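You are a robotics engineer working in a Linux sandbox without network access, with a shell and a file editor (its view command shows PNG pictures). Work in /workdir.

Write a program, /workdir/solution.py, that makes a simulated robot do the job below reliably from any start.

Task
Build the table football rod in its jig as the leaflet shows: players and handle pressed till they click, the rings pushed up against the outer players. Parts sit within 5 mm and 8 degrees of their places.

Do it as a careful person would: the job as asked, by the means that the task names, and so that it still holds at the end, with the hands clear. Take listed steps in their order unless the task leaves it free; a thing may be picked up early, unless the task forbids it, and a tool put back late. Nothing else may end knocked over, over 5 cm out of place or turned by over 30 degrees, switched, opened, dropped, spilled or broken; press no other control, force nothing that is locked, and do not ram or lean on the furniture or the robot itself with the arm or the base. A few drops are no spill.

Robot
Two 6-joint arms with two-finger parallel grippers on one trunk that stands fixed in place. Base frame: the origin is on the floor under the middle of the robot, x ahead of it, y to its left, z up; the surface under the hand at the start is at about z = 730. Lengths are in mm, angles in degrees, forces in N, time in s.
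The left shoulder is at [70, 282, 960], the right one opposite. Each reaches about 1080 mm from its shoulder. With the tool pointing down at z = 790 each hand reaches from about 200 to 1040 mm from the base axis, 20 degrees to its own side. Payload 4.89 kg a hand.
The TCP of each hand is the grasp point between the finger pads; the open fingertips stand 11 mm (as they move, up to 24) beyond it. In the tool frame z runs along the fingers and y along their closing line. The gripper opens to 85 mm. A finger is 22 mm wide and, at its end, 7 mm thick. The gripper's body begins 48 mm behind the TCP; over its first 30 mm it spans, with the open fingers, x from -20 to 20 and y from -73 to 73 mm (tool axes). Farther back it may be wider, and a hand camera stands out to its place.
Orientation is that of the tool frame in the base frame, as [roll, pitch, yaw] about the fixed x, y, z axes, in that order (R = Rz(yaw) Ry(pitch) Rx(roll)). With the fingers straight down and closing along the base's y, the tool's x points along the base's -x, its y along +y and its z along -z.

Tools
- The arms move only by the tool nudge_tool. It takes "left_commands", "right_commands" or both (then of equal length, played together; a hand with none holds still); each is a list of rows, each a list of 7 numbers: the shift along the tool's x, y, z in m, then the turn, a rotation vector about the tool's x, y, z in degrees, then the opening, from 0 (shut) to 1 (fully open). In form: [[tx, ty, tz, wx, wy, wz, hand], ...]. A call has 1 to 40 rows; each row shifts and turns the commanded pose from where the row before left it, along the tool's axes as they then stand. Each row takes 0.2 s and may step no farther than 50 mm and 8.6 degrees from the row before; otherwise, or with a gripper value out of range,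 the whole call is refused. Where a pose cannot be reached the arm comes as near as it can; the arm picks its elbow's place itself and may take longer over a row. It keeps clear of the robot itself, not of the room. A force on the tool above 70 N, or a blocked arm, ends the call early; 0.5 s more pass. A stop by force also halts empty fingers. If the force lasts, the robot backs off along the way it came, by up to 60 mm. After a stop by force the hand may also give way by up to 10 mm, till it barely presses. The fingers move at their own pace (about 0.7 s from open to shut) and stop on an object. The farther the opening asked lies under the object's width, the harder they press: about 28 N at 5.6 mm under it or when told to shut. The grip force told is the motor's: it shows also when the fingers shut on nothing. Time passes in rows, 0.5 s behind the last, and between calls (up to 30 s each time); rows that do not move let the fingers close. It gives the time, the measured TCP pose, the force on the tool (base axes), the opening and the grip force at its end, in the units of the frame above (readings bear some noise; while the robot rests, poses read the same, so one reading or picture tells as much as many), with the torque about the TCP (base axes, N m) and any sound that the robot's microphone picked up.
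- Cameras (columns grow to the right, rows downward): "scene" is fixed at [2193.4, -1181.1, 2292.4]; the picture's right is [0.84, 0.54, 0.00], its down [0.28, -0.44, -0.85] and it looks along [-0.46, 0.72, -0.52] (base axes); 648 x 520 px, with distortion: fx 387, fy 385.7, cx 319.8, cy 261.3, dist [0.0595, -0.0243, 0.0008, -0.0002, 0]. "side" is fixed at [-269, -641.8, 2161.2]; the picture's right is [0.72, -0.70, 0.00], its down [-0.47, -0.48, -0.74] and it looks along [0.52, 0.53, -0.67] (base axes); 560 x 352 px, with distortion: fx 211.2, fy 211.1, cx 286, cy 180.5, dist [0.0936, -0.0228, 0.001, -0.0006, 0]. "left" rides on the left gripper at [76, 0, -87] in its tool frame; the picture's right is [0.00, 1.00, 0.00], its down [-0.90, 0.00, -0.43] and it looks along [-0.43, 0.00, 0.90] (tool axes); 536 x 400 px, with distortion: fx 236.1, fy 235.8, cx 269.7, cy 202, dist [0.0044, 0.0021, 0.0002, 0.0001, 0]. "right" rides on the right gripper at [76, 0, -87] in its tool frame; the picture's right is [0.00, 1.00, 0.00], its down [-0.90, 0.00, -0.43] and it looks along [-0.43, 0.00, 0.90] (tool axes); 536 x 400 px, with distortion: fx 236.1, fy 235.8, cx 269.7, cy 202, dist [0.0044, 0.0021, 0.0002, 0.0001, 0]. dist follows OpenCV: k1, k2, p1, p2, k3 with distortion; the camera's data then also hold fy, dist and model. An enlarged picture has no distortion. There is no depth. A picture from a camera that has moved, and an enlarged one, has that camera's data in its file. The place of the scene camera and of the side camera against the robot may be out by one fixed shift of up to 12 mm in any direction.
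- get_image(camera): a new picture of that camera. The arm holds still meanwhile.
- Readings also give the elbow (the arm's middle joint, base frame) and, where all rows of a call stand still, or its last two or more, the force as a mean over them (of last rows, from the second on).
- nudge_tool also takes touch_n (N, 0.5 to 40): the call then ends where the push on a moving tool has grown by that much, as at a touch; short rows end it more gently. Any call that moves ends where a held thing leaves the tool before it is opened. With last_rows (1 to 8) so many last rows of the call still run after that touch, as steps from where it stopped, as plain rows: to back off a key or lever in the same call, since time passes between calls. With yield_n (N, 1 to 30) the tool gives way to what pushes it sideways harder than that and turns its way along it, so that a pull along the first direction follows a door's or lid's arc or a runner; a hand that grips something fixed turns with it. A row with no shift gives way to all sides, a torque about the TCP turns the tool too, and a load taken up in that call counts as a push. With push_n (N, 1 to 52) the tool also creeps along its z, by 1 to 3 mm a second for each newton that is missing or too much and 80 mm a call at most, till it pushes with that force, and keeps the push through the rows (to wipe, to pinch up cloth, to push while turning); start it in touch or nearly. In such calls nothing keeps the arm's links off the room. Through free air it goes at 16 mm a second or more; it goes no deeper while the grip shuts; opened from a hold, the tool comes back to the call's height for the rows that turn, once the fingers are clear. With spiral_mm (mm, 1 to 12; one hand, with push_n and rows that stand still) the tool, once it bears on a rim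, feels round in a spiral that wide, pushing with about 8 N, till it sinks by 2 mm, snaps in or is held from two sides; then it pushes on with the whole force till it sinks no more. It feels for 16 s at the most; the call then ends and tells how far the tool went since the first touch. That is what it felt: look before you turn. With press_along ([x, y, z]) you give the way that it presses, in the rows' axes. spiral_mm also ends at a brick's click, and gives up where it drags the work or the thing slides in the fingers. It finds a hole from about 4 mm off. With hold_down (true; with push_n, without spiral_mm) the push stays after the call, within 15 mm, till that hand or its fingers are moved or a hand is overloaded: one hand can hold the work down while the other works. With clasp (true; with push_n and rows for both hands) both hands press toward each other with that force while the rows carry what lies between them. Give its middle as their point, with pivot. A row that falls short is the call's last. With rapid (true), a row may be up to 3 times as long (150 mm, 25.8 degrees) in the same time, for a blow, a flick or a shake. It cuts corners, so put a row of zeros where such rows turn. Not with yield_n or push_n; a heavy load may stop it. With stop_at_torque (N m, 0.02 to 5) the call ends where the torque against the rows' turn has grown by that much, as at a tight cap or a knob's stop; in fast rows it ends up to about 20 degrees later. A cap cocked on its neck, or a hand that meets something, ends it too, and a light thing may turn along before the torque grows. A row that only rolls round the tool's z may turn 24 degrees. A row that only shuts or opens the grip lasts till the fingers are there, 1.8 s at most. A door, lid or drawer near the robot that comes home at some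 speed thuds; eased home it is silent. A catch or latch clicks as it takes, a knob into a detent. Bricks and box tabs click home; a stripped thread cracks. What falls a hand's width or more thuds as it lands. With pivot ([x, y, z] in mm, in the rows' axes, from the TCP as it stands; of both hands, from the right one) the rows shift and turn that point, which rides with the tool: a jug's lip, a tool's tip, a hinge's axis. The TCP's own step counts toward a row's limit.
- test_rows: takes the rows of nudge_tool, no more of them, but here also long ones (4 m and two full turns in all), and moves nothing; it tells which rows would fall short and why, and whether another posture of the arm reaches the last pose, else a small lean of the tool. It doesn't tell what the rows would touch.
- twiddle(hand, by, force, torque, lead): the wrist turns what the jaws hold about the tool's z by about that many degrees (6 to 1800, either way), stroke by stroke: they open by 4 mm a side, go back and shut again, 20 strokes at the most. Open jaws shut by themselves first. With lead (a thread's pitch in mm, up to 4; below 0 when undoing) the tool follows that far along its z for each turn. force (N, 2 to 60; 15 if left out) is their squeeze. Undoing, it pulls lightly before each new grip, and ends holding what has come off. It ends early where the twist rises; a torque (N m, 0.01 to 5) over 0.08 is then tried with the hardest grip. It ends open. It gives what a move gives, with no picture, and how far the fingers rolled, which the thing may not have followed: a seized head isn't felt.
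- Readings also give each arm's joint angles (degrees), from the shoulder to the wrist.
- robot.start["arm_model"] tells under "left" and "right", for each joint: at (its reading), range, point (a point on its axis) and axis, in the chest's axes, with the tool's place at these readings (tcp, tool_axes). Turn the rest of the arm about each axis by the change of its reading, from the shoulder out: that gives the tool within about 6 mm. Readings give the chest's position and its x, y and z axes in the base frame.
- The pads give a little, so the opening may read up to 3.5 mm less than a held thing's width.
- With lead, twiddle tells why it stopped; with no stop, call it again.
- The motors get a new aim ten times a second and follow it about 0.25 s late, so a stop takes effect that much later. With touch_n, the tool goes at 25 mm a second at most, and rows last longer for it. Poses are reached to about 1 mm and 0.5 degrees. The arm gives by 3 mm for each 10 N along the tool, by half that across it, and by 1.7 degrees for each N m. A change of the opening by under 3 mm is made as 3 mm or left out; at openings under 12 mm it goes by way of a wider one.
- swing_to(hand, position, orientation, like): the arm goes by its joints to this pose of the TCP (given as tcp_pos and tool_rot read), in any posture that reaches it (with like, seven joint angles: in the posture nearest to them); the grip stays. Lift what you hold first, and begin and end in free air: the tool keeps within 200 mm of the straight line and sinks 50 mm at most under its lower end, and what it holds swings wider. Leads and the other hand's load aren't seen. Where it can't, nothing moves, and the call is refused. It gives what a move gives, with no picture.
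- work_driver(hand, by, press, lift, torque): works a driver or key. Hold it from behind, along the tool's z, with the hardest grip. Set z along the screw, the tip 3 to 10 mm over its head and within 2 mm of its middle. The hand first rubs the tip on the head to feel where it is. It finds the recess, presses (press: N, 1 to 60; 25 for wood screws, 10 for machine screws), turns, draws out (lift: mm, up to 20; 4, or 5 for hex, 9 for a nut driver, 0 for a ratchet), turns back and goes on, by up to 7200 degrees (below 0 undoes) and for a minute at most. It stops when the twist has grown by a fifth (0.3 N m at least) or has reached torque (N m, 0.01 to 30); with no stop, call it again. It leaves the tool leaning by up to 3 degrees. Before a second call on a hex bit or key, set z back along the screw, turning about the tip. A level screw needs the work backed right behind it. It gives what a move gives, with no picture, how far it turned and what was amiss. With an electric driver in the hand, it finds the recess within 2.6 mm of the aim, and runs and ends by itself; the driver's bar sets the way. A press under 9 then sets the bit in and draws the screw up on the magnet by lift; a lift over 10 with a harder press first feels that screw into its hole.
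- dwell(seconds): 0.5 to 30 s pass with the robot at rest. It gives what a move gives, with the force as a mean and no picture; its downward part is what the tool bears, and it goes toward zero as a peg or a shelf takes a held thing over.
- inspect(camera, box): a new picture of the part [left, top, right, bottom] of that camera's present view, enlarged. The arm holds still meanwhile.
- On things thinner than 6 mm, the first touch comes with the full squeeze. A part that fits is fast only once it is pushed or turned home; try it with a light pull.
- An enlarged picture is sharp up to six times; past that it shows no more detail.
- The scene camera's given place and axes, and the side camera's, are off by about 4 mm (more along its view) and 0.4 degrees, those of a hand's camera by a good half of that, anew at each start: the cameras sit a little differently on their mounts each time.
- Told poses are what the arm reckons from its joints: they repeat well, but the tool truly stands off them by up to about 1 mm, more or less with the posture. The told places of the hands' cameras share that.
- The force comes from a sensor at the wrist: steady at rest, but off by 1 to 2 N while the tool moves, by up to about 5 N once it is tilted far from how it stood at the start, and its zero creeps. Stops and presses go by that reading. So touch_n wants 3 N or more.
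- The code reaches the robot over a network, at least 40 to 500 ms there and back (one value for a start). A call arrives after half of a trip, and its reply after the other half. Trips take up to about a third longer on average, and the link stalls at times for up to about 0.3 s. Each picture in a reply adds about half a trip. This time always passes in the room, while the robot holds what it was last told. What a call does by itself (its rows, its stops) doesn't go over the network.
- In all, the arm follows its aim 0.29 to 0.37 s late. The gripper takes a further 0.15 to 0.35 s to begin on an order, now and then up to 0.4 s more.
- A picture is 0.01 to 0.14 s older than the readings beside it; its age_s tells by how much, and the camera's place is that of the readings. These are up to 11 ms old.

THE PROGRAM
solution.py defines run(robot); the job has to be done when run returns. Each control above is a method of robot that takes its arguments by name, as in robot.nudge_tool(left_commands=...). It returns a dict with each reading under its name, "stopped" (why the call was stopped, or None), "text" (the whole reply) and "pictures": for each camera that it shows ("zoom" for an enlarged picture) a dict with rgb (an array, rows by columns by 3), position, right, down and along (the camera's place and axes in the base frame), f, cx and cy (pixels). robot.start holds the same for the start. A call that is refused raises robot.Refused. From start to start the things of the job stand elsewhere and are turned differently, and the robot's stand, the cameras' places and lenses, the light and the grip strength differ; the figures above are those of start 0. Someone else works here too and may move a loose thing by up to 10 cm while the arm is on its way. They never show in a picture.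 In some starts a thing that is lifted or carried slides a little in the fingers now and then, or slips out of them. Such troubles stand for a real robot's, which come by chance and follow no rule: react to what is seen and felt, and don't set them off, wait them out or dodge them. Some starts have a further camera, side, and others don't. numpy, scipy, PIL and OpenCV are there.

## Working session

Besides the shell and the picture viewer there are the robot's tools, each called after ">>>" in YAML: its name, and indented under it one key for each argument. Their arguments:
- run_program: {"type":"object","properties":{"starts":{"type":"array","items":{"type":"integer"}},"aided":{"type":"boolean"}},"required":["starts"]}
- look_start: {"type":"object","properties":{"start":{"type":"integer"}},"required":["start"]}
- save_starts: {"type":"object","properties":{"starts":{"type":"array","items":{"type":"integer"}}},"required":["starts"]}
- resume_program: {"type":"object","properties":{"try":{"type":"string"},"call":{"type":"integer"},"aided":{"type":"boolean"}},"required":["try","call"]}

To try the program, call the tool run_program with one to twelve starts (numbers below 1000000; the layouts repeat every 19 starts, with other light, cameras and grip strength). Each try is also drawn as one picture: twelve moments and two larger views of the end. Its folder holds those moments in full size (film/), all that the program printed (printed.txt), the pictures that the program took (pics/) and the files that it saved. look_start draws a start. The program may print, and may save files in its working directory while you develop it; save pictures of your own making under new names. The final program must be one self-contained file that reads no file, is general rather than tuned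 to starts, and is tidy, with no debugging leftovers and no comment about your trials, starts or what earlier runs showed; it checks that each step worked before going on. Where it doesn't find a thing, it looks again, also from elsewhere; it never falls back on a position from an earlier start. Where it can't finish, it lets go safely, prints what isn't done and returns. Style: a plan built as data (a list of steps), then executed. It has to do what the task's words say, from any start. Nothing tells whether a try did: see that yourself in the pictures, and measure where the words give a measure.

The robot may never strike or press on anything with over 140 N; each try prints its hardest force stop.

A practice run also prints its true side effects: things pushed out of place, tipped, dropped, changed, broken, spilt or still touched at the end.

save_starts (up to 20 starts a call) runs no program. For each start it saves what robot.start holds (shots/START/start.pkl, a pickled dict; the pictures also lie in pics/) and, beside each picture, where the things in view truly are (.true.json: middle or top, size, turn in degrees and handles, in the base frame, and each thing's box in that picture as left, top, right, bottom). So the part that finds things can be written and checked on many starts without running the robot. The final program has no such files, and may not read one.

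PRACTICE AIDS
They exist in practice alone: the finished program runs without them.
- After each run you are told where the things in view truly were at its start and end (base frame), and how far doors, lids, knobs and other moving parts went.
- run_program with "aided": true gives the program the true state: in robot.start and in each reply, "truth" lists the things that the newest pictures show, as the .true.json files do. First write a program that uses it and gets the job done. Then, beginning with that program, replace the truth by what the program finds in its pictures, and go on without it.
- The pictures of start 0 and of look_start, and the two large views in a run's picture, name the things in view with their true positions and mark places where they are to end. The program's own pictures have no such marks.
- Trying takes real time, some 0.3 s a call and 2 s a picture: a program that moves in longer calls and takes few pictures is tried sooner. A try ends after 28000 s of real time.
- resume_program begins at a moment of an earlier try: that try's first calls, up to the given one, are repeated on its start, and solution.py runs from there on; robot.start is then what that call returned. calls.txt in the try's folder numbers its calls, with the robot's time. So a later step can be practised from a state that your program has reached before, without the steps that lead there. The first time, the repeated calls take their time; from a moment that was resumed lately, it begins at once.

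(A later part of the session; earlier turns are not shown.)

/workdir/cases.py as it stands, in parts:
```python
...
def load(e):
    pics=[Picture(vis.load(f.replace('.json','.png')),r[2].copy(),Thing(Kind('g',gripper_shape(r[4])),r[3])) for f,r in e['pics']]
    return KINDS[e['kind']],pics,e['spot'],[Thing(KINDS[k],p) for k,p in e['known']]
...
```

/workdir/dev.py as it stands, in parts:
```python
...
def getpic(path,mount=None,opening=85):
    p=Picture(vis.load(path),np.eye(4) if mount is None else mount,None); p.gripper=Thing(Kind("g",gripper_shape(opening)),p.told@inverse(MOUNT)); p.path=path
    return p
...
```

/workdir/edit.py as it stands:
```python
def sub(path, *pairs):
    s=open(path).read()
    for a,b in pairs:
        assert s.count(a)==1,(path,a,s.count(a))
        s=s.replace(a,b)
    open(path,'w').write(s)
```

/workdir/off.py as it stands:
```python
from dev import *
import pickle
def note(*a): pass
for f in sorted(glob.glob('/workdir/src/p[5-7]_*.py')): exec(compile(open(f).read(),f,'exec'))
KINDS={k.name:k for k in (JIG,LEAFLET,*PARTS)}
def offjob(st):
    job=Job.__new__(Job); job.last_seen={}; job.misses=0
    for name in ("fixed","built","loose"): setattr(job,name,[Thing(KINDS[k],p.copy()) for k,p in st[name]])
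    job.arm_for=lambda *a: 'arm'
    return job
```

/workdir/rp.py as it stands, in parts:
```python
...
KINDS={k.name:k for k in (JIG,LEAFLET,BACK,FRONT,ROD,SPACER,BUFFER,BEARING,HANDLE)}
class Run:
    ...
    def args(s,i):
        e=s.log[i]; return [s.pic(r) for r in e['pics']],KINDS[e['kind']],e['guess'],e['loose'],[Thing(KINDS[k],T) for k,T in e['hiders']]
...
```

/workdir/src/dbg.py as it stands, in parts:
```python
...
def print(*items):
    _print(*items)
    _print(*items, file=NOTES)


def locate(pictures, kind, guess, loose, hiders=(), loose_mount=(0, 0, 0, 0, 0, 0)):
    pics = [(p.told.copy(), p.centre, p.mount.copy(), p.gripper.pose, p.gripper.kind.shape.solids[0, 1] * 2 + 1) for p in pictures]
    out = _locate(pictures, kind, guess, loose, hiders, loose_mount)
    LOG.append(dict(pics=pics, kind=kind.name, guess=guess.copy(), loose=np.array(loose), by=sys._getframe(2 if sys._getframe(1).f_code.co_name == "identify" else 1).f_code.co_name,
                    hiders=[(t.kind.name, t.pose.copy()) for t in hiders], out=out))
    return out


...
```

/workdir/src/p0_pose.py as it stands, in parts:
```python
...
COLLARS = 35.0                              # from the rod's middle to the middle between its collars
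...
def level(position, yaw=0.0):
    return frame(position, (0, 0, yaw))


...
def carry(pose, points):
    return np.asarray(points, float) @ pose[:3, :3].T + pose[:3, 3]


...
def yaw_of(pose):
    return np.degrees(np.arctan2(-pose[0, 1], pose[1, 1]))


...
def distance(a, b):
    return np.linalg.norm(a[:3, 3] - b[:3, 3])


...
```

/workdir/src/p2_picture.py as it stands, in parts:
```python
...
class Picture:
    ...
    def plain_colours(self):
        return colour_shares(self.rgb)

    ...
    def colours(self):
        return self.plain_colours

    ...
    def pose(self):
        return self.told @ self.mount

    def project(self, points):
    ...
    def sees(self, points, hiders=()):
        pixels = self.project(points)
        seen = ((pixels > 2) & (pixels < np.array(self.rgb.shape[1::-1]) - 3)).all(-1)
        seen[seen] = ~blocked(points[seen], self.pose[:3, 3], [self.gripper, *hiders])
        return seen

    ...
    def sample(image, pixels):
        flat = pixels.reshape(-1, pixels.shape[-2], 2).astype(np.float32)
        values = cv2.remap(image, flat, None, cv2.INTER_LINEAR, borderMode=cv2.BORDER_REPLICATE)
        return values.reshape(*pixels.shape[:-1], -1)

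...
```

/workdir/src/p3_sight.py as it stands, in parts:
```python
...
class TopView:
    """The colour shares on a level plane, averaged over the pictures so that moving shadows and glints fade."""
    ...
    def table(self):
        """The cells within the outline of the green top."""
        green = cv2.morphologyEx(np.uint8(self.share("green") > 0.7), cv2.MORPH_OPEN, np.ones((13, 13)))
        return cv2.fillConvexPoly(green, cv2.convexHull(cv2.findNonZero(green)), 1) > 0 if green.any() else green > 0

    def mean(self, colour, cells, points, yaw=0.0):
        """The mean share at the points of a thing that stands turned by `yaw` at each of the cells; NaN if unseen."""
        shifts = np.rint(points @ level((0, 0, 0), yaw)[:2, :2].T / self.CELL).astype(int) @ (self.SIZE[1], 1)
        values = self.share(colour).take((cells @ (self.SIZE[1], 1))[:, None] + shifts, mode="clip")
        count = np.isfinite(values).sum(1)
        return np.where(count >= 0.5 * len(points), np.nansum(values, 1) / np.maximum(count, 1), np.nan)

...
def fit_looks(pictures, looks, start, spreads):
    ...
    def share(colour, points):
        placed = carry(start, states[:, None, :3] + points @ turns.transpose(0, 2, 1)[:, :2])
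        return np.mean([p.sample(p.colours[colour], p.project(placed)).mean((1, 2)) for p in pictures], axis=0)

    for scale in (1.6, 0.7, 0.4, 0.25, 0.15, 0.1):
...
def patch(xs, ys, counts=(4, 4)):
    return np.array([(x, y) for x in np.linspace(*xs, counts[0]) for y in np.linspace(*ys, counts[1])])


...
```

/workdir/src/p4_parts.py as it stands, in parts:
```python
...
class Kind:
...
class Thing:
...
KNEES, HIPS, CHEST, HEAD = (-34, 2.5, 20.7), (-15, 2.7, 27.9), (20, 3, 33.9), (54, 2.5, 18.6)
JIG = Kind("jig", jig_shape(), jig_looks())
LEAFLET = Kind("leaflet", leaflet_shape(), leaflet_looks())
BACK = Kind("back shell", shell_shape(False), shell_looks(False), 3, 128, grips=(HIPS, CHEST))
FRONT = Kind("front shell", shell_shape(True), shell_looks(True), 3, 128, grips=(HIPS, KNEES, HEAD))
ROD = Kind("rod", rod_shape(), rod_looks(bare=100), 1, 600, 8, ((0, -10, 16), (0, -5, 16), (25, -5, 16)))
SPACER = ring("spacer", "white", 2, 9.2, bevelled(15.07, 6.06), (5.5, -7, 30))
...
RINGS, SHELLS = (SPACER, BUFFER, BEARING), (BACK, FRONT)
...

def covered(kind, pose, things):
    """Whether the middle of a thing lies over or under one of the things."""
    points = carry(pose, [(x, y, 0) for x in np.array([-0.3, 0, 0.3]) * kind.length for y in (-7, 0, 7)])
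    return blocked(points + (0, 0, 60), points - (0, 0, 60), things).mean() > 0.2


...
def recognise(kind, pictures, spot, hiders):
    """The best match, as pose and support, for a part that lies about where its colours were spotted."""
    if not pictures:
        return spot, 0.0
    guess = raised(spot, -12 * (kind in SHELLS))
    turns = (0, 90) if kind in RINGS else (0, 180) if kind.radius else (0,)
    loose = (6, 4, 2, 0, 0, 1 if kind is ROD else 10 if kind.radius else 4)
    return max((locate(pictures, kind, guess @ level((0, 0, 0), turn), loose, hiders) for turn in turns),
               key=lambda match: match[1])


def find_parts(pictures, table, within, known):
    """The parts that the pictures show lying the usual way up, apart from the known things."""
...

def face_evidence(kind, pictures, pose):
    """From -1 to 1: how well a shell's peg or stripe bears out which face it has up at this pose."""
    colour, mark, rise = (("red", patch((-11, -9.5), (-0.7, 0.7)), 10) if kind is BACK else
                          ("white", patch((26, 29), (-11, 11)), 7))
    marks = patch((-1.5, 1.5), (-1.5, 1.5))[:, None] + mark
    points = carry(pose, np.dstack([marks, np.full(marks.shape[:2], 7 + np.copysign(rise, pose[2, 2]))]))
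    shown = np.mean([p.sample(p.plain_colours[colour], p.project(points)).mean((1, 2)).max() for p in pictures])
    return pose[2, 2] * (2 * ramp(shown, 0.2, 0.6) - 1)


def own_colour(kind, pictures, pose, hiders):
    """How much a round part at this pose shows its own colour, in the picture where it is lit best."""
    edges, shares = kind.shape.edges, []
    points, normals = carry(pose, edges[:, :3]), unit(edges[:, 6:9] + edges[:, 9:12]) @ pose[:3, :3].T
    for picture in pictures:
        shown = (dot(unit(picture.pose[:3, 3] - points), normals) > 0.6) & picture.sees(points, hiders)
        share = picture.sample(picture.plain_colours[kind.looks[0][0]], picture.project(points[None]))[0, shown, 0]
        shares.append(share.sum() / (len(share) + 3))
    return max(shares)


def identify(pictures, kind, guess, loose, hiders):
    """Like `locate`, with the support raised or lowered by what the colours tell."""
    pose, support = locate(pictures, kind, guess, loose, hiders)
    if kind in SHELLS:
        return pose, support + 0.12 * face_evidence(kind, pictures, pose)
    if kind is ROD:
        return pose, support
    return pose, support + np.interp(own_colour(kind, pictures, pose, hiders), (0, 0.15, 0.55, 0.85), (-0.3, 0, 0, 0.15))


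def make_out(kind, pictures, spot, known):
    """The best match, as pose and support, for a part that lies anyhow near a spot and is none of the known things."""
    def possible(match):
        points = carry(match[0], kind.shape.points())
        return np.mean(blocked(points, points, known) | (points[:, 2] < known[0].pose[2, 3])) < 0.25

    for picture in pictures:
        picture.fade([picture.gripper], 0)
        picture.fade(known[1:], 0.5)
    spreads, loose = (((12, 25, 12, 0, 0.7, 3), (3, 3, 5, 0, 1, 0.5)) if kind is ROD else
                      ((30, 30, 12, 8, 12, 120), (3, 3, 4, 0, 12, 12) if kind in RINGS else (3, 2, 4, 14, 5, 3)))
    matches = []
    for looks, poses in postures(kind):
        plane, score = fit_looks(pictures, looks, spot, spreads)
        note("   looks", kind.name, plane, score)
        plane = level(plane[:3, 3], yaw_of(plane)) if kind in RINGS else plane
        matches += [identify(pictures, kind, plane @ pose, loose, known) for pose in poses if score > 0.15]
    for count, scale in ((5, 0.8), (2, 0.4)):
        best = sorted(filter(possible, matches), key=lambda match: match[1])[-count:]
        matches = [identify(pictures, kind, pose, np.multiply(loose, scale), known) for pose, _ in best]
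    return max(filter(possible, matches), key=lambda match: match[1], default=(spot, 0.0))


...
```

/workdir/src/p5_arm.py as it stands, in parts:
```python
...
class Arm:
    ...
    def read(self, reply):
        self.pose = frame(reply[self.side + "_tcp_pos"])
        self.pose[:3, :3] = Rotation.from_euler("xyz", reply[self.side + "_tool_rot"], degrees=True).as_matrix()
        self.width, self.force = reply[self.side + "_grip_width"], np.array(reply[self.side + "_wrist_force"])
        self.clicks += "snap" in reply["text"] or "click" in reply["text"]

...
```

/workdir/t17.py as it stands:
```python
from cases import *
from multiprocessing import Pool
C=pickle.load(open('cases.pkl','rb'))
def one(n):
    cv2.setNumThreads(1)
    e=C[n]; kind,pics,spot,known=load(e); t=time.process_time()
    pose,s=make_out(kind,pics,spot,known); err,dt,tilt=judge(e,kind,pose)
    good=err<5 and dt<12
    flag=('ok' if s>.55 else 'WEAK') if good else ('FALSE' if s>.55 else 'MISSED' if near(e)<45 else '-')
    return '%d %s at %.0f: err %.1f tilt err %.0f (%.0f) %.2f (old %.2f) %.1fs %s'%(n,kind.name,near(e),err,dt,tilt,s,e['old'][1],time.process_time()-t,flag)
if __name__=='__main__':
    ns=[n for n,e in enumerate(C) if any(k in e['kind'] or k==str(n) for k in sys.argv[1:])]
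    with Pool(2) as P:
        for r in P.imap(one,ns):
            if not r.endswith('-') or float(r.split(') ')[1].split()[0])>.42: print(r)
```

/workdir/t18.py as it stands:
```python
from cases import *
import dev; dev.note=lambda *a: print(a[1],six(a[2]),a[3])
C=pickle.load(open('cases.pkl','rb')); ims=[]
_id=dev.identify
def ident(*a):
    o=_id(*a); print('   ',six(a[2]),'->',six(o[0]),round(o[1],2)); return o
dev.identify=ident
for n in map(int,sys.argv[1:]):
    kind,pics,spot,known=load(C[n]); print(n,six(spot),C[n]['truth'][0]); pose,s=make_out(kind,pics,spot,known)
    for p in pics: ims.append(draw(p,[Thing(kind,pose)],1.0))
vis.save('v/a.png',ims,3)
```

```bash
cd /workdir && python3 - <<'E'
from edit import sub
sub('src/p3_sight.py',('''        return np.mean([p.sample(p.colours[colour], p.project(placed)).mean((1, 2)) for p in pictures], axis=0)
''','''        in_view = [p.sees(carry(start, points @ np.eye(2, 3))).any() + 0.01 for p in pictures]
        return np.average([p.sample(p.colours[colour], p.project(placed)).mean((1, 2)) for p in pictures], 0, in_view)
'''))
E
export OMP_NUM_THREADS=1 OPENBLAS_NUM_THREADS=1; time python3 t17.py rod shell handle;  python3 t18.py 90 41| grep -v -- '->'
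```

```text
0 back shell at 83: err 20.4 tilt err 22 (0) 0.52 (old 0.38) 6.9s -
1 back shell at 1: err 2.3 tilt err 1 (0) 0.91 (old 0.79) 7.6s ok
2 back shell at 97: err 2.1 tilt err 179 (0) 0.78 (old 0.76) 5.7s FALSE
3 back shell at 4: err 2.2 tilt err 4 (180) 0.88 (old 0.78) 7.0s ok
4 back shell at 1: err 2.2 tilt err 0 (0) 0.86 (old 0.71) 8.1s ok
5 back shell at 32: err 2.7 tilt err 2 (0) 0.89 (old 0.79) 7.5s ok
6 back shell at 1: err 2.3 tilt err 0 (0) 0.88 (old 0.77) 7.8s ok
7 front shell at 14: err 0.9 tilt err 1 (10) 0.82 (old 0.70) 6.9s ok
8 front shell at 1: err 0.4 tilt err 0 (23) 0.87 (old 0.77) 6.5s ok
9 front shell at 41: err 0.7 tilt err 0 (180) 0.88 (old 0.77) 7.3s ok
10 front shell at 1: err 0.8 tilt err 1 (0) 0.90 (old 0.79) 7.1s ok
12 back shell at 71: err 7.7 tilt err 59 (90) 0.50 (old 0.78) 6.6s -
13 back shell at 3: err 2.8 tilt err 0 (0) 0.98 (old 0.86) 7.3s ok
14 back shell at 30: err 2.1 tilt err 0 (0) 0.94 (old 0.80) 6.9s ok
15 back shell at 19: err 2.8 tilt err 0 (0) 0.96 (old 0.84) 6.2s ok
16 front shell at 8: err 1.6 tilt err 0 (0) 0.96 (old 0.85) 6.6s ok
17 front shell at 21: err 0.8 tilt err 0 (0) 1.02 (old 0.90) 7.5s ok
18 front shell at 5: err 0.8 tilt err 1 (0) 0.90 (old 0.80) 7.3s ok
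19 rod at 1: err 1.6 tilt err 0 (90) 0.71 (old 0.50) 8.0s ok
20 rod at 1: err 2.2 tilt err 0 (90) 0.72 (old 0.72) 7.2s ok
22 handle at 23: err 1.3 tilt err 1 (90) 0.91 (old 0.76) 4.1s ok
23 back shell at 65: err 2.5 tilt err 1 (0) 0.96 (old 0.84) 6.4s ok
24 back shell at 1: err 2.3 tilt err 0 (0) 0.80 (old 0.67) 6.9s ok
25 back shell at 1: err 2.3 tilt err 1 (0) 0.88 (old 0.77) 6.5s ok
39 handle at 14: err 0.9 tilt err 0 (90) 0.89 (old 0.83) 5.1s ok
40 rod at 1: err 1.4 tilt err 0 (90) 0.78 (old 0.00) 9.2s ok
41 rod at 2: err 1.2 tilt err 0 (90) 0.76 (old 0.91) 8.3s ok
47 rod at 1: err 1.2 tilt err 0 (90) 0.73 (old 0.87) 6.3s ok
48 front shell at 39: err 1.3 tilt err 1 (0) 0.94 (old 0.94) 6.4s ok
49 front shell at 1: err 1.2 tilt err 1 (0) 0.85 (old 0.86) 6.2s ok
89 handle at 39: err 0.5 tilt err 0 (90) 0.89 (old 0.88) 3.9s ok
91 rod at 3: err 1.9 tilt err 1 (90) 0.76 (old 0.68) 6.6s ok
92 rod at 5: err 1.0 tilt err 1 (90) 0.81 (old 0.89) 6.9s ok
93 rod at 2: err 1.0 tilt err 1 (90) 0.85 (old 0.79) 6.6s ok
94 rod at 2: err 1.1 tilt err 1 (90) 0.81 (old 0.95) 6.8s ok
95 rod at 27: err 1.0 tilt err 1 (90) 0.77 (old 0.58) 7.1s ok
96 rod at 9: err 0.7 tilt err 0 (90) 0.77 (old 0.90) 6.7s ok
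97 rod at 1: err 1.2 tilt err 0 (90) 0.77 (old 0.93) 6.9s ok
98 rod at 0: err 2.7 tilt err 1 (90) 0.57 (old 0.91) 6.6s ok
90 [594.3 -29.2 749.6   0.    0.  -89.7] ([653.0, -31.0, 740.0], 10.0, 90, [727.0, 754.0])
rod [678.23 -32.1  709.47  -0.3   -0.3  -89.99] 0.8672539994168821
41 [576. -24. 750.   0.   0.  90.] ([576.0, -26.0, 775.0], 180.0, 90, [762.0, 787.0])
rod [572.75 -28.11 777.02   0.77  -0.76  90.58] 0.8911326836999566
real	2m18.433s
user	4m22.812s
sys	0m8.296s
```

```bash
cd /workdir && cat > t19.py <<'E'
from cases import *
def collar(pictures,pose):
    shifts=np.linspace(-2,2,9)[:,None,None]*np.array([1,0,0])
    marks=np.array([(x-COLLARS,y,0) for x in (-19.25,19.25) for y in (-5,-2,2,5)])+shifts
    up=level(pose[:3,3],yaw_of(pose))
    points=carry(up,marks+(0,0,8))
    v=[p.sample(p.plain_colours['black'],p.project(points))[...,0]*p.sees(points.reshape(-1,3)).reshape(points.shape[:2]) for p in pictures]
    return [round(float(a.mean(1).max()),2) for a in v]
flip=level((0,0,0),180)
for name in ['034_start3','034_start4','034_start11','034_start19','033_start7','033_start13','032_start14','032_start16']:
    R=Run(name)
    for i,e in enumerate(R.log):
        if e['kind']=='rod' and (e['by'] in('take','lay') or (len(e['pics'])==3 and e['out'][1]>.72) or (len(e['pics'])==2 and e['by']=='<genexpr>')) :
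            pics,kind,g,loose,hid=R.args(i); pose=e['out'][0]
            rev=locate(pics,kind,pose@flip,loose,hid)
            print(name,e['by'],len(pics),round(yaw_of(pose)),round(e['out'][1],2),collar(pics,pose),'reversed',round(rev[1],2),collar(pics,rev[0]))
E
python3 t19.py
```

```text
034_start3 <genexpr> 2 90 0.58 [0.0, 0.0] reversed 0.81 [0.18, 0.93]
034_start3 <genexpr> 2 -90 0.83 [0.18, 0.93] reversed 0.59 [0.0, 0.0]
034_start3 take 1 -90 0.99 [0.57] reversed 0.55 [0.0]
034_start3 take 1 -90 0.98 [0.73] reversed 0.61 [0.0]
034_start3 make_out 3 -90 0.76 [1.0, 0.82, 0.0] reversed 0.65 [0.0, 0.0, 0.12]
034_start3 make_out 3 -90 0.76 [1.0, 0.82, 0.0] reversed 0.64 [0.0, 0.0, 0.12]
034_start3 take 1 -91 0.77 [0.59] reversed 0.52 [0.0]
034_start3 take 1 -90 0.94 [0.76] reversed 0.53 [0.0]
034_start3 lay 1 -90 0.91 [0.72] reversed 0.62 [0.0]
034_start4 <genexpr> 2 90 0.57 [0.0, 0.0] reversed 0.73 [0.29, 0.84]
034_start4 <genexpr> 2 -90 0.74 [0.29, 0.83] reversed 0.52 [0.0, 0.0]
034_start4 take 1 -90 0.96 [0.66] reversed 0.67 [0.0]
034_start4 take 1 -90 0.99 [0.78] reversed 0.6 [0.0]
034_start4 make_out 3 -90 0.73 [0.85, 0.64, 0.0] reversed 0.55 [0.0, 0.0, 0.13]
034_start4 take 1 -90 0.94 [0.68] reversed 0.45 [0.0]
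034_start4 take 1 -90 0.92 [0.82] reversed 0.56 [0.0]
034_start4 lay 1 -90 0.78 [0.72] reversed 0.51 [0.0]
034_start11 <genexpr> 2 90 0.56 [0.0, 0.0] reversed 0.79 [0.29, 0.96]
034_start11 <genexpr> 2 -90 0.79 [0.29, 0.96] reversed 0.58 [0.0, 0.0]
034_start11 take 1 -90 0.98 [0.34] reversed 0.44 [0.0]
034_start11 take 1 -90 0.98 [0.57] reversed 0.55 [0.0]
034_start11 take 1 -90 0.97 [0.59] reversed 0.64 [0.24]
034_start11 make_out 3 -90 0.74 [0.65, 0.58, 0.66] reversed 0.65 [0.0, 0.08, 0.19]
034_start11 make_out 3 -90 0.8 [0.66, 0.76, 0.62] reversed 0.65 [0.0, 0.11, 0.27]
034_start11 make_out 3 -90 0.8 [0.66, 0.77, 0.62] reversed 0.64 [0.0, 0.08, 0.24]
034_start19 <genexpr> 2 89 0.53 [0.0, 0.0] reversed 0.77 [0.17, 0.95]
034_start19 <genexpr> 2 -90 0.78 [0.18, 0.94] reversed 0.56 [0.0, 0.0]
034_start19 take 1 -90 0.99 [0.56] reversed 0.44 [0.0]
034_start19 take 1 -90 0.98 [0.72] reversed 0.63 [0.0]
034_start19 make_out 3 -91 0.76 [0.7, 0.41, 1.0] reversed 0.54 [0.0, 0.02, 0.13]
034_start19 make_out 3 -91 0.75 [0.7, 0.41, 1.0] reversed 0.57 [0.0, 0.02, 0.13]
034_start19 make_out 3 -91 0.76 [0.68, 0.54, 0.49] reversed 0.48 [0.0, 0.03, 0.13]
034_start19 make_out 3 -91 0.78 [0.68, 0.54, 0.48] reversed 0.51 [0.0, 0.02, 0.11]
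034_start19 make_out 3 -91 0.78 [0.59, 0.64, 0.49] reversed 0.46 [0.0, 0.01, 0.2]
034_start19 make_out 3 -91 0.76 [0.58, 0.64, 0.49] reversed 0.49 [0.0, 0.05, 0.12]
033_start7 <genexpr> 2 90 0.68 [0.0, 0.0] reversed 0.8 [0.21, 0.69]
033_start7 <genexpr> 2 -90 0.8 [0.21, 0.69] reversed 0.67 [0.0, 0.0]
033_start7 take 1 -90 0.98 [0.53] reversed 0.49 [0.0]
033_start7 take 1 -90 0.98 [0.7] reversed 0.69 [0.0]
033_start7 make_out 3 -90 0.72 [0.98, 0.76, 0.0] reversed 0.58 [0.0, 0.01, 0.03]
033_start7 take 1 -91 0.95 [0.59] reversed 0.54 [0.0]
033_start7 take 1 -90 0.97 [0.76] reversed 0.53 [0.0]
033_start7 lay 1 -90 0.9 [0.75] reversed 0.59 [0.01]
033_start13 <genexpr> 2 89 0.51 [0.0, 0.0] reversed 0.72 [0.32, 0.82]
033_start13 <genexpr> 2 -90 0.78 [0.32, 0.83] reversed 0.54 [0.0, 0.0]
033_start13 take 1 -90 0.99 [0.61] reversed 0.45 [0.0]
033_start13 take 1 -90 0.98 [0.76] reversed 0.62 [0.0]
033_start13 lay 1 -90 0.86 [0.71] reversed 0.64 [0.0]
032_start14 <genexpr> 2 89 0.54 [0.0, 0.0] reversed 0.67 [0.2, 0.91]
032_start14 <genexpr> 2 -91 0.72 [0.2, 0.92] reversed 0.57 [0.0, 0.0]
032_start14 take 1 -90 0.99 [0.62] reversed 0.54 [0.0]
032_start14 take 1 -90 0.99 [0.84] reversed 0.54 [0.0]
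032_start14 lay 1 -90 0.84 [0.73] reversed 0.55 [0.0]
032_start16 <genexpr> 2 90 0.7 [0.25, 0.25] reversed 0.91 [0.19, 0.96]
032_start16 <genexpr> 2 -90 0.91 [0.19, 0.96] reversed 0.72 [0.25, 0.25]
032_start16 take 1 -90 0.93 [0.68] reversed 0.65 [0.0]
032_start16 take 1 -90 0.96 [0.83] reversed 0.63 [0.0]
032_start16 lay 1 -90 0.83 [0.67] reversed 0.54 [0.0]
```

```bash
cd /workdir && python3 - <<'E'
from edit import sub
s=open('src/p4_parts.py').read()
a=s.index('def face_evidence'); b=s.index('def own_colour'); c=s.index('def identify'); d=s.index('def make_out')
own=s[b:c]
s=s[:a]+s[d:]
new='''def mark_shown(pictures, colour, pose, mark, height):
    """How well each picture shows a colour at the points of a small mark on a part, give or take a little."""
    marks = patch((-1.5, 1.5), (-1.5, 1.5))[:, None] + mark
    points = carry(pose, np.dstack([marks, np.full(marks.shape[:2], height)]))
    return [(p.sample(p.plain_colours[colour], p.project(points))[..., 0] * p.sees(points)).mean(1).max() for p in pictures]


'''+own+'''def identify(pictures, kind, guess, loose, hiders):
    """Like `locate`, with the support raised or lowered by what the colours tell: a shell's peg or stripe shows
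    which face is up, the collars show which way round the rod lies, and the other parts are of one colour."""
    pose, support = locate(pictures, kind, guess, loose, hiders)
    if kind in SHELLS:
        colour, mark, rise = PEG if kind is BACK else STRIPE
        shown = np.mean(mark_shown(pictures, colour, pose, mark, 7 + np.copysign(rise, pose[2, 2])))
        return pose, support + pose[2, 2] * np.interp(shown, (0.2, 0.6), (-0.12, 0.12))
    if kind is ROD:
        shown = max(mark_shown(pictures, "black", pose, patch((-19.25, 19.25), (-5, 5), (2, 4)) - (COLLARS, 0), 8))
        return pose, support + np.interp(shown, (0.2, 0.45), (-0.3, 0))
    return pose, support + np.interp(own_colour(kind, pictures, pose, hiders), (0, 0.15, 0.55, 0.85), (-0.3, 0, 0, 0.15))


'''
e=s.index('def covered')
s=s[:e]+new+s[e:]
open('src/p4_parts.py','w').write(s)
sub('src/p4_parts.py',('''JIG = Kind("jig"''','''PEG, STRIPE = ("red", patch((-11, -9.5), (-0.7, 0.7)), 10), ("white", patch((26, 29), (-11, 11)), 7)
JIG = Kind("jig"'''),
('''return max((locate(pictures, kind, guess @ level''','''return max((identify(pictures, kind, guess @ level'''),
('''((0, -10, 16), (0, -5, 16), (25, -5, 16))''','''((0, -10, 16), (0, -5, 16), (25, -5, 16), (0, -3, 16))'''))
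E
ls t*.py; grep -l find_parts t*.py; ls runs | grep -c 018; cat t10.py | head -30
```

```text
t1.py
t10.py
t11.py
t12.py
t13.py
t14.py
t15.py
t16.py
t17.py
t18.py
t19.py
t2.py
t3.py
t4.py
t5.py
t6.py
t7.py
t8.py
t9.py
10
from off import *
seen=set()
for d in sorted(glob.glob('runs/02[2-7]_start*')):
    n=int(d.split('start')[1])%19
    if not os.path.exists(d+'/states.pkl') or n in seen: continue
    S=pickle.load(open(d+'/states.pkl','rb'))
    if 'lay the left back shell' not in S: continue
    seen.add(n); job=offjob(S['lay the left back shell']); job.loose.sort(key=lambda t:-t.pose[1,3]); out=[]; t0=time.time()
    for s in PLAN:
        if s.action in (Job.lay,Job.thread):
            th=[t for t in job.loose if t.kind is s.kind][0]; job.forget(th)
            if th.kind in SHELLS: th.pose[2,3]=job.jig[2,3]
            try:
                _,hold,way=job.plan_grasp(th,s.place); sl=angle(way[0][:3,2],np.array([0,0,-1.]))
                out.append('%s:%.0f%s%s'%(s.kind.name[:2],hold.cost,'/%.0f'%sl if sl>2 else '','>%d,%d'%tuple((way[2]-way[1])[:2,3]) if distance(way[1],way[2])>1 else ''))
            except Trouble: out.append(s.kind.name+':NONE')
            job.built.append(Thing(s.kind,job.jig@s.place))
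    print(n,'%.1fs'%(time.time()-t0),' '.join(out),flush=True)
```

```bash
cd /workdir && cat > t20.py <<'E'
from rp import *
import dev
from multiprocessing import Pool
def one(d):
    cv2.setNumThreads(1)
    S=pickle.load(open(d+'/states.pkl','rb'))
    if 'lay the left back shell' not in S or 'find the jig and the parts' not in S: return d+' skip'
    st=S['lay the left back shell']
    fs=sorted(f for f in glob.glob(d+'/pics/*.png') if 0<int(os.path.basename(f).split('_')[0])<=st['call'])
    P=[getpic(f,st['arms']['left' if 'left' in f else 'right']['mount']) for f in fs]
    fixed=[Thing(KINDS[k],p) for k,p in st['fixed']]; z=fixed[0].pose[2,3]
    sup={}
    def rec(*a):
        o=_rec(*a); sup[o[0].tobytes()]=o[1]; allm.append((o[1],a[0].name,o[0])); return o
    allm=[]; dev.recognise=rec
    found=find_parts(P,z,TopView(P,z).table(),fixed)
    truth=S['start'].get('truth') or []
    msg=[]
    for t in found:
        ts=[x for x in truth if t.kind.name in x['name'] and (t.kind is not ROD or 'football' in x['name'])]
        e=min([np.linalg.norm(np.array(x['centre'][:2])-t.pose[:2,3]) for x in ts]+[99])
        ref=min((p for k,p in st['loose'] if k==t.kind.name),key=lambda p:distance(p,t.pose))
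        dy=abs((yaw_of(ref)-yaw_of(t.pose)+180)%360-180)
        if t.kind in RINGS: dy=abs((yaw_of(t.pose))%180-90)
        if e>5 or dy>6: msg.append('%s err %.0f yaw %.0f'%(t.kind.name,e,dy))
    low=min((sup[t.pose.tobytes()],t.kind.name) for t in found)
    other=max([(s,k) for s,k,p in allm if not any(p is t.pose for t in found)]+[(0,'')])
    return '%s %d pics, %d found, lowest %.2f %s; best unused %.2f %s %s'%(d,len(P),len(found),*low,*other,msg)
_rec=dev.recognise
if __name__=='__main__':
    ds=[d for d in sorted(glob.glob(sys.argv[1])) if os.path.exists(d+'/states.pkl')]
    with Pool(2) as Q:
        for r in Q.imap(one,ds): print(r,flush=True)
E
export OMP_NUM_THREADS=1 OPENBLAS_NUM_THREADS=1; time python3 t20.py 'runs/0[23][2-7]_start*' | grep -v skip
```

```text
runs/022_start4 10 pics, 13 found, lowest 0.40 rod; best unused 0.79 buffer []
runs/022_start5 10 pics, 13 found, lowest 0.47 rod; best unused 0.57 spacer []
runs/022_start7 10 pics, 13 found, lowest 0.57 rod; best unused 0.55 handle []
runs/026_start10 10 pics, 13 found, lowest 0.40 rod; best unused 0.79 buffer []
runs/026_start12 10 pics, 13 found, lowest 0.45 rod; best unused 0.63 spacer []
runs/026_start13 10 pics, 13 found, lowest 0.61 back shell; best unused 0.98 spacer []
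runs/026_start8 10 pics, 12 found, lowest 0.61 back shell; best unused 0.85 buffer []
runs/026_start9 10 pics, 13 found, lowest 0.66 rod; best unused 0.59 handle []
runs/027_start11 10 pics, 13 found, lowest 0.48 back shell; best unused 0.52 buffer ['handle err 1 yaw 9']
runs/027_start14 10 pics, 13 found, lowest 0.59 back shell; best unused 0.48 buffer []
runs/027_start15 10 pics, 13 found, lowest 0.41 rod; best unused 0.71 buffer []
runs/027_start17 10 pics, 13 found, lowest 0.48 rod; best unused 0.43 buffer []
runs/027_start18 10 pics, 13 found, lowest 0.59 rod; best unused 0.48 buffer []
runs/027_start19 10 pics, 12 found, lowest 0.58 back shell; best unused 0.76 buffer []
runs/027_start20 10 pics, 13 found, lowest 0.69 back shell; best unused 0.54 spacer []
runs/027_start21 18 pics, 13 found, lowest 0.45 rod; best unused 0.59 handle []
runs/027_start3 10 pics, 13 found, lowest 0.63 back shell; best unused 0.62 buffer []
runs/032_start14 10 pics, 13 found, lowest 0.51 rod; best unused 0.68 buffer []
runs/032_start16 10 pics, 13 found, lowest 0.56 rod; best unused 0.62 buffer []
runs/033_start13 10 pics, 13 found, lowest 0.54 rod; best unused 0.78 spacer []
runs/033_start7 10 pics, 13 found, lowest 0.49 rod; best unused 0.73 buffer []
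runs/034_start11 11 pics, 13 found, lowest 0.52 back shell; best unused 0.64 handle []
runs/034_start19 10 pics, 12 found, lowest 0.62 back shell; best unused 0.88 buffer []
runs/034_start3 10 pics, 13 found, lowest 0.60 rod; best unused 0.56 buffer []
runs/034_start4 10 pics, 13 found, lowest 0.36 rod; best unused 0.71 buffer []
real	3m7.238s
user	5m52.703s
sys	0m5.917s
```

```bash
cd /workdir && ls runs/034_start4/pics/*.png | head -24 | xargs -n1 basename | tr '\n' ' '; grep -m2 "AT call" runs/034_start4/notes.txt; head -40 runs/034_start4/calls.txt | cut -c1-80
```

```text
000_left.png 000_right.png 000_scene.png 000_side.png 005_right.png 007_right.png 010_right.png 013_right.png 017_left.png 019_left.png 022_left.png 024_left.png 027_left.png 030_left.png 037_right.png 040_right.png 043_right.png 046_right.png 054_zoom.png 057_zoom.png 066_left.png 067_zoom.png 074_left.png 079_zoom.png AT call 0 cpu 0.71 MB 101
AT call 36 cpu 35.14 MB 579
1 3.5 s nudge_tool
2 6.2 s nudge_tool
3 7.4 s nudge_tool
4 7.6 s get_image
5 11.0 s nudge_tool
6 11.2 s get_image
7 14.0 s nudge_tool
8 14.2 s get_image
9 17.7 s nudge_tool
10 17.9 s get_image
11 21.5 s nudge_tool
12 24.5 s nudge_tool
13 24.7 s get_image
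14 27.2 s nudge_tool
15 27.4 s get_image
16 32.4 s nudge_tool
17 32.6 s get_image
18 36.8 s nudge_tool
19 37.0 s get_image
20 42.2 s nudge_tool
21 42.4 s get_image
22 47.6 s nudge_tool
23 47.8 s get_image
24 57.9 s nudge_tool
25 60.8 s nudge_tool
26 65.9 s nudge_tool
27 69.8 s nudge_tool
28 70.0 s get_image
29 74.4 s nudge_tool
30 74.6 s get_image
31 79.8 s nudge_tool
32 80.0 s get_image
33 85.2 s nudge_tool
34 85.4 s get_image
35 95.2 s nudge_tool
36 97.8 s nudge_tool
37 122.4 s nudge_tool
38 122.6 s test_rows
39 125.7 s nudge_tool
40 125.9 s inspect
```

```bash
cd /workdir && sed -i "s/if 0<int(os.path.basename(f).split('_')\[0\])<=st\['call'\])/if 0<int(os.path.basename(f).split('_')[0]))[:14]/" t20.py; export OMP_NUM_THREADS=1 OPENBLAS_NUM_THREADS=1; time python3 t20.py 'runs/0[23][2-7]_start*' | grep -v skip
```

```text
runs/022_start4 14 pics, 13 found, lowest 0.45 back shell; best unused 0.64 buffer []
runs/022_start5 14 pics, 13 found, lowest 0.48 back shell; best unused 0.52 handle []
runs/022_start7 14 pics, 13 found, lowest 0.62 back shell; best unused 0.80 handle []
runs/026_start10 14 pics, 13 found, lowest 0.62 back shell; best unused 0.79 buffer []
runs/026_start12 14 pics, 13 found, lowest 0.69 buffer; best unused 0.63 spacer []
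runs/026_start13 14 pics, 13 found, lowest 0.61 back shell; best unused 1.03 spacer []
runs/026_start8 14 pics, 13 found, lowest 0.61 back shell; best unused 0.53 handle []
runs/026_start9 14 pics, 13 found, lowest 0.69 back shell; best unused 0.56 spacer []
runs/027_start11 14 pics, 13 found, lowest 0.48 back shell; best unused 0.52 buffer ['handle err 6 yaw 0']
runs/027_start14 14 pics, 13 found, lowest 0.64 back shell; best unused 0.48 buffer []
runs/027_start15 14 pics, 13 found, lowest 0.66 spacer; best unused 0.71 buffer []
runs/027_start17 14 pics, 13 found, lowest 0.57 back shell; best unused 0.43 buffer []
runs/027_start18 14 pics, 13 found, lowest 0.65 front shell; best unused 0.48 buffer []
runs/027_start19 14 pics, 13 found, lowest 0.58 back shell; best unused 0.73 buffer ['handle err 4 yaw 175']
runs/027_start20 14 pics, 13 found, lowest 0.70 back shell; best unused 0.54 spacer []
runs/027_start21 14 pics, 13 found, lowest 0.45 rod; best unused 0.57 handle []
runs/027_start3 14 pics, 13 found, lowest 0.69 back shell; best unused 0.62 buffer []
runs/032_start14 14 pics, 13 found, lowest 0.52 spacer; best unused 0.68 buffer ['spacer err 2 yaw 34']
runs/032_start16 14 pics, 13 found, lowest 0.60 back shell; best unused 0.62 buffer []
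runs/033_start13 14 pics, 13 found, lowest 0.62 back shell; best unused 0.78 spacer []
runs/033_start7 14 pics, 13 found, lowest 0.57 back shell; best unused 0.73 buffer []
runs/034_start11 14 pics, 13 found, lowest 0.52 back shell; best unused 0.43 handle []
runs/034_start19 14 pics, 13 found, lowest 0.62 back shell; best unused 1.13 spacer []
runs/034_start3 14 pics, 13 found, lowest 0.69 back shell; best unused 0.56 buffer []
runs/034_start4 14 pics, 13 found, lowest 0.45 back shell; best unused 0.45 handle []
real	3m4.257s
user	5m42.759s
sys	0m10.192s
```

```bash
cd /workdir && cat > t21.py <<'E'
from cases import *
flip=level((0,0,0),180)
for name in ['027_start19','027_start11','027_start15','027_start20','027_start3','034_start4','033_start7','033_start13','032_start14','032_start16']:
    R=Run(name); out=[]
    for i,e in enumerate(R.log):
        if e['kind']=='handle' and (e['by'] in('take','pick_up') or (len(e['pics'])==2 and e['by']=='<genexpr>' and e['out'][1]>.5 and abs(abs(yaw_of(e['out'][0]))-90)<5)) :
            pics,kind,g,loose,hid=R.args(i); pose=e['out'][0]
            if e['by']=='<genexpr>': out.append('S%.0f:%.2f'%(yaw_of(pose),e['out'][1])); continue
            rev=locate(pics,kind,g@flip,loose,hid)
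            out.append('T%.0f:%.2f/%.2f'%(yaw_of(pose),e['out'][1],rev[1]))
    print(name,*out)
E
python3 t21.py
```

```text
027_start19 S91:0.64 S-90:0.72 S92:0.62 S-90:0.81 S90:0.57 S-90:0.80 S93:0.64 S-89:0.67 S-90:0.72
027_start11
027_start15 S89:0.52 S-90:0.93 T-90:0.93/0.48 T-90:0.85/0.61
027_start20 S91:0.52 S-90:0.85 T-90:0.93/0.54 T-90:0.88/0.59
027_start3 S89:0.57 S-90:0.87
034_start4 S92:0.57 S-90:0.70 S85:0.53 S-90:0.68 S92:0.52 S92:0.52 S-90:0.66 S91:0.56 S-89:0.69 T-90:0.77/0.48 T-90:0.86/0.57 T-92:0.85/0.47 T-92:0.88/0.57
033_start7 S-90:0.86 T-90:0.81/0.58 T-90:0.90/0.62 T-91:0.81/0.47 T-91:0.86/0.49
033_start13 S-90:0.77 S-90:0.78 T-90:0.81/0.43 T-90:0.92/0.64 T-91:0.80/0.43 T-90:0.81/0.43
032_start14 S-90:0.79 T-90:0.86/0.57 T-90:0.88/0.65
032_start16 S-90:0.70 T-90:0.80/0.58 T-90:0.88/0.60
```

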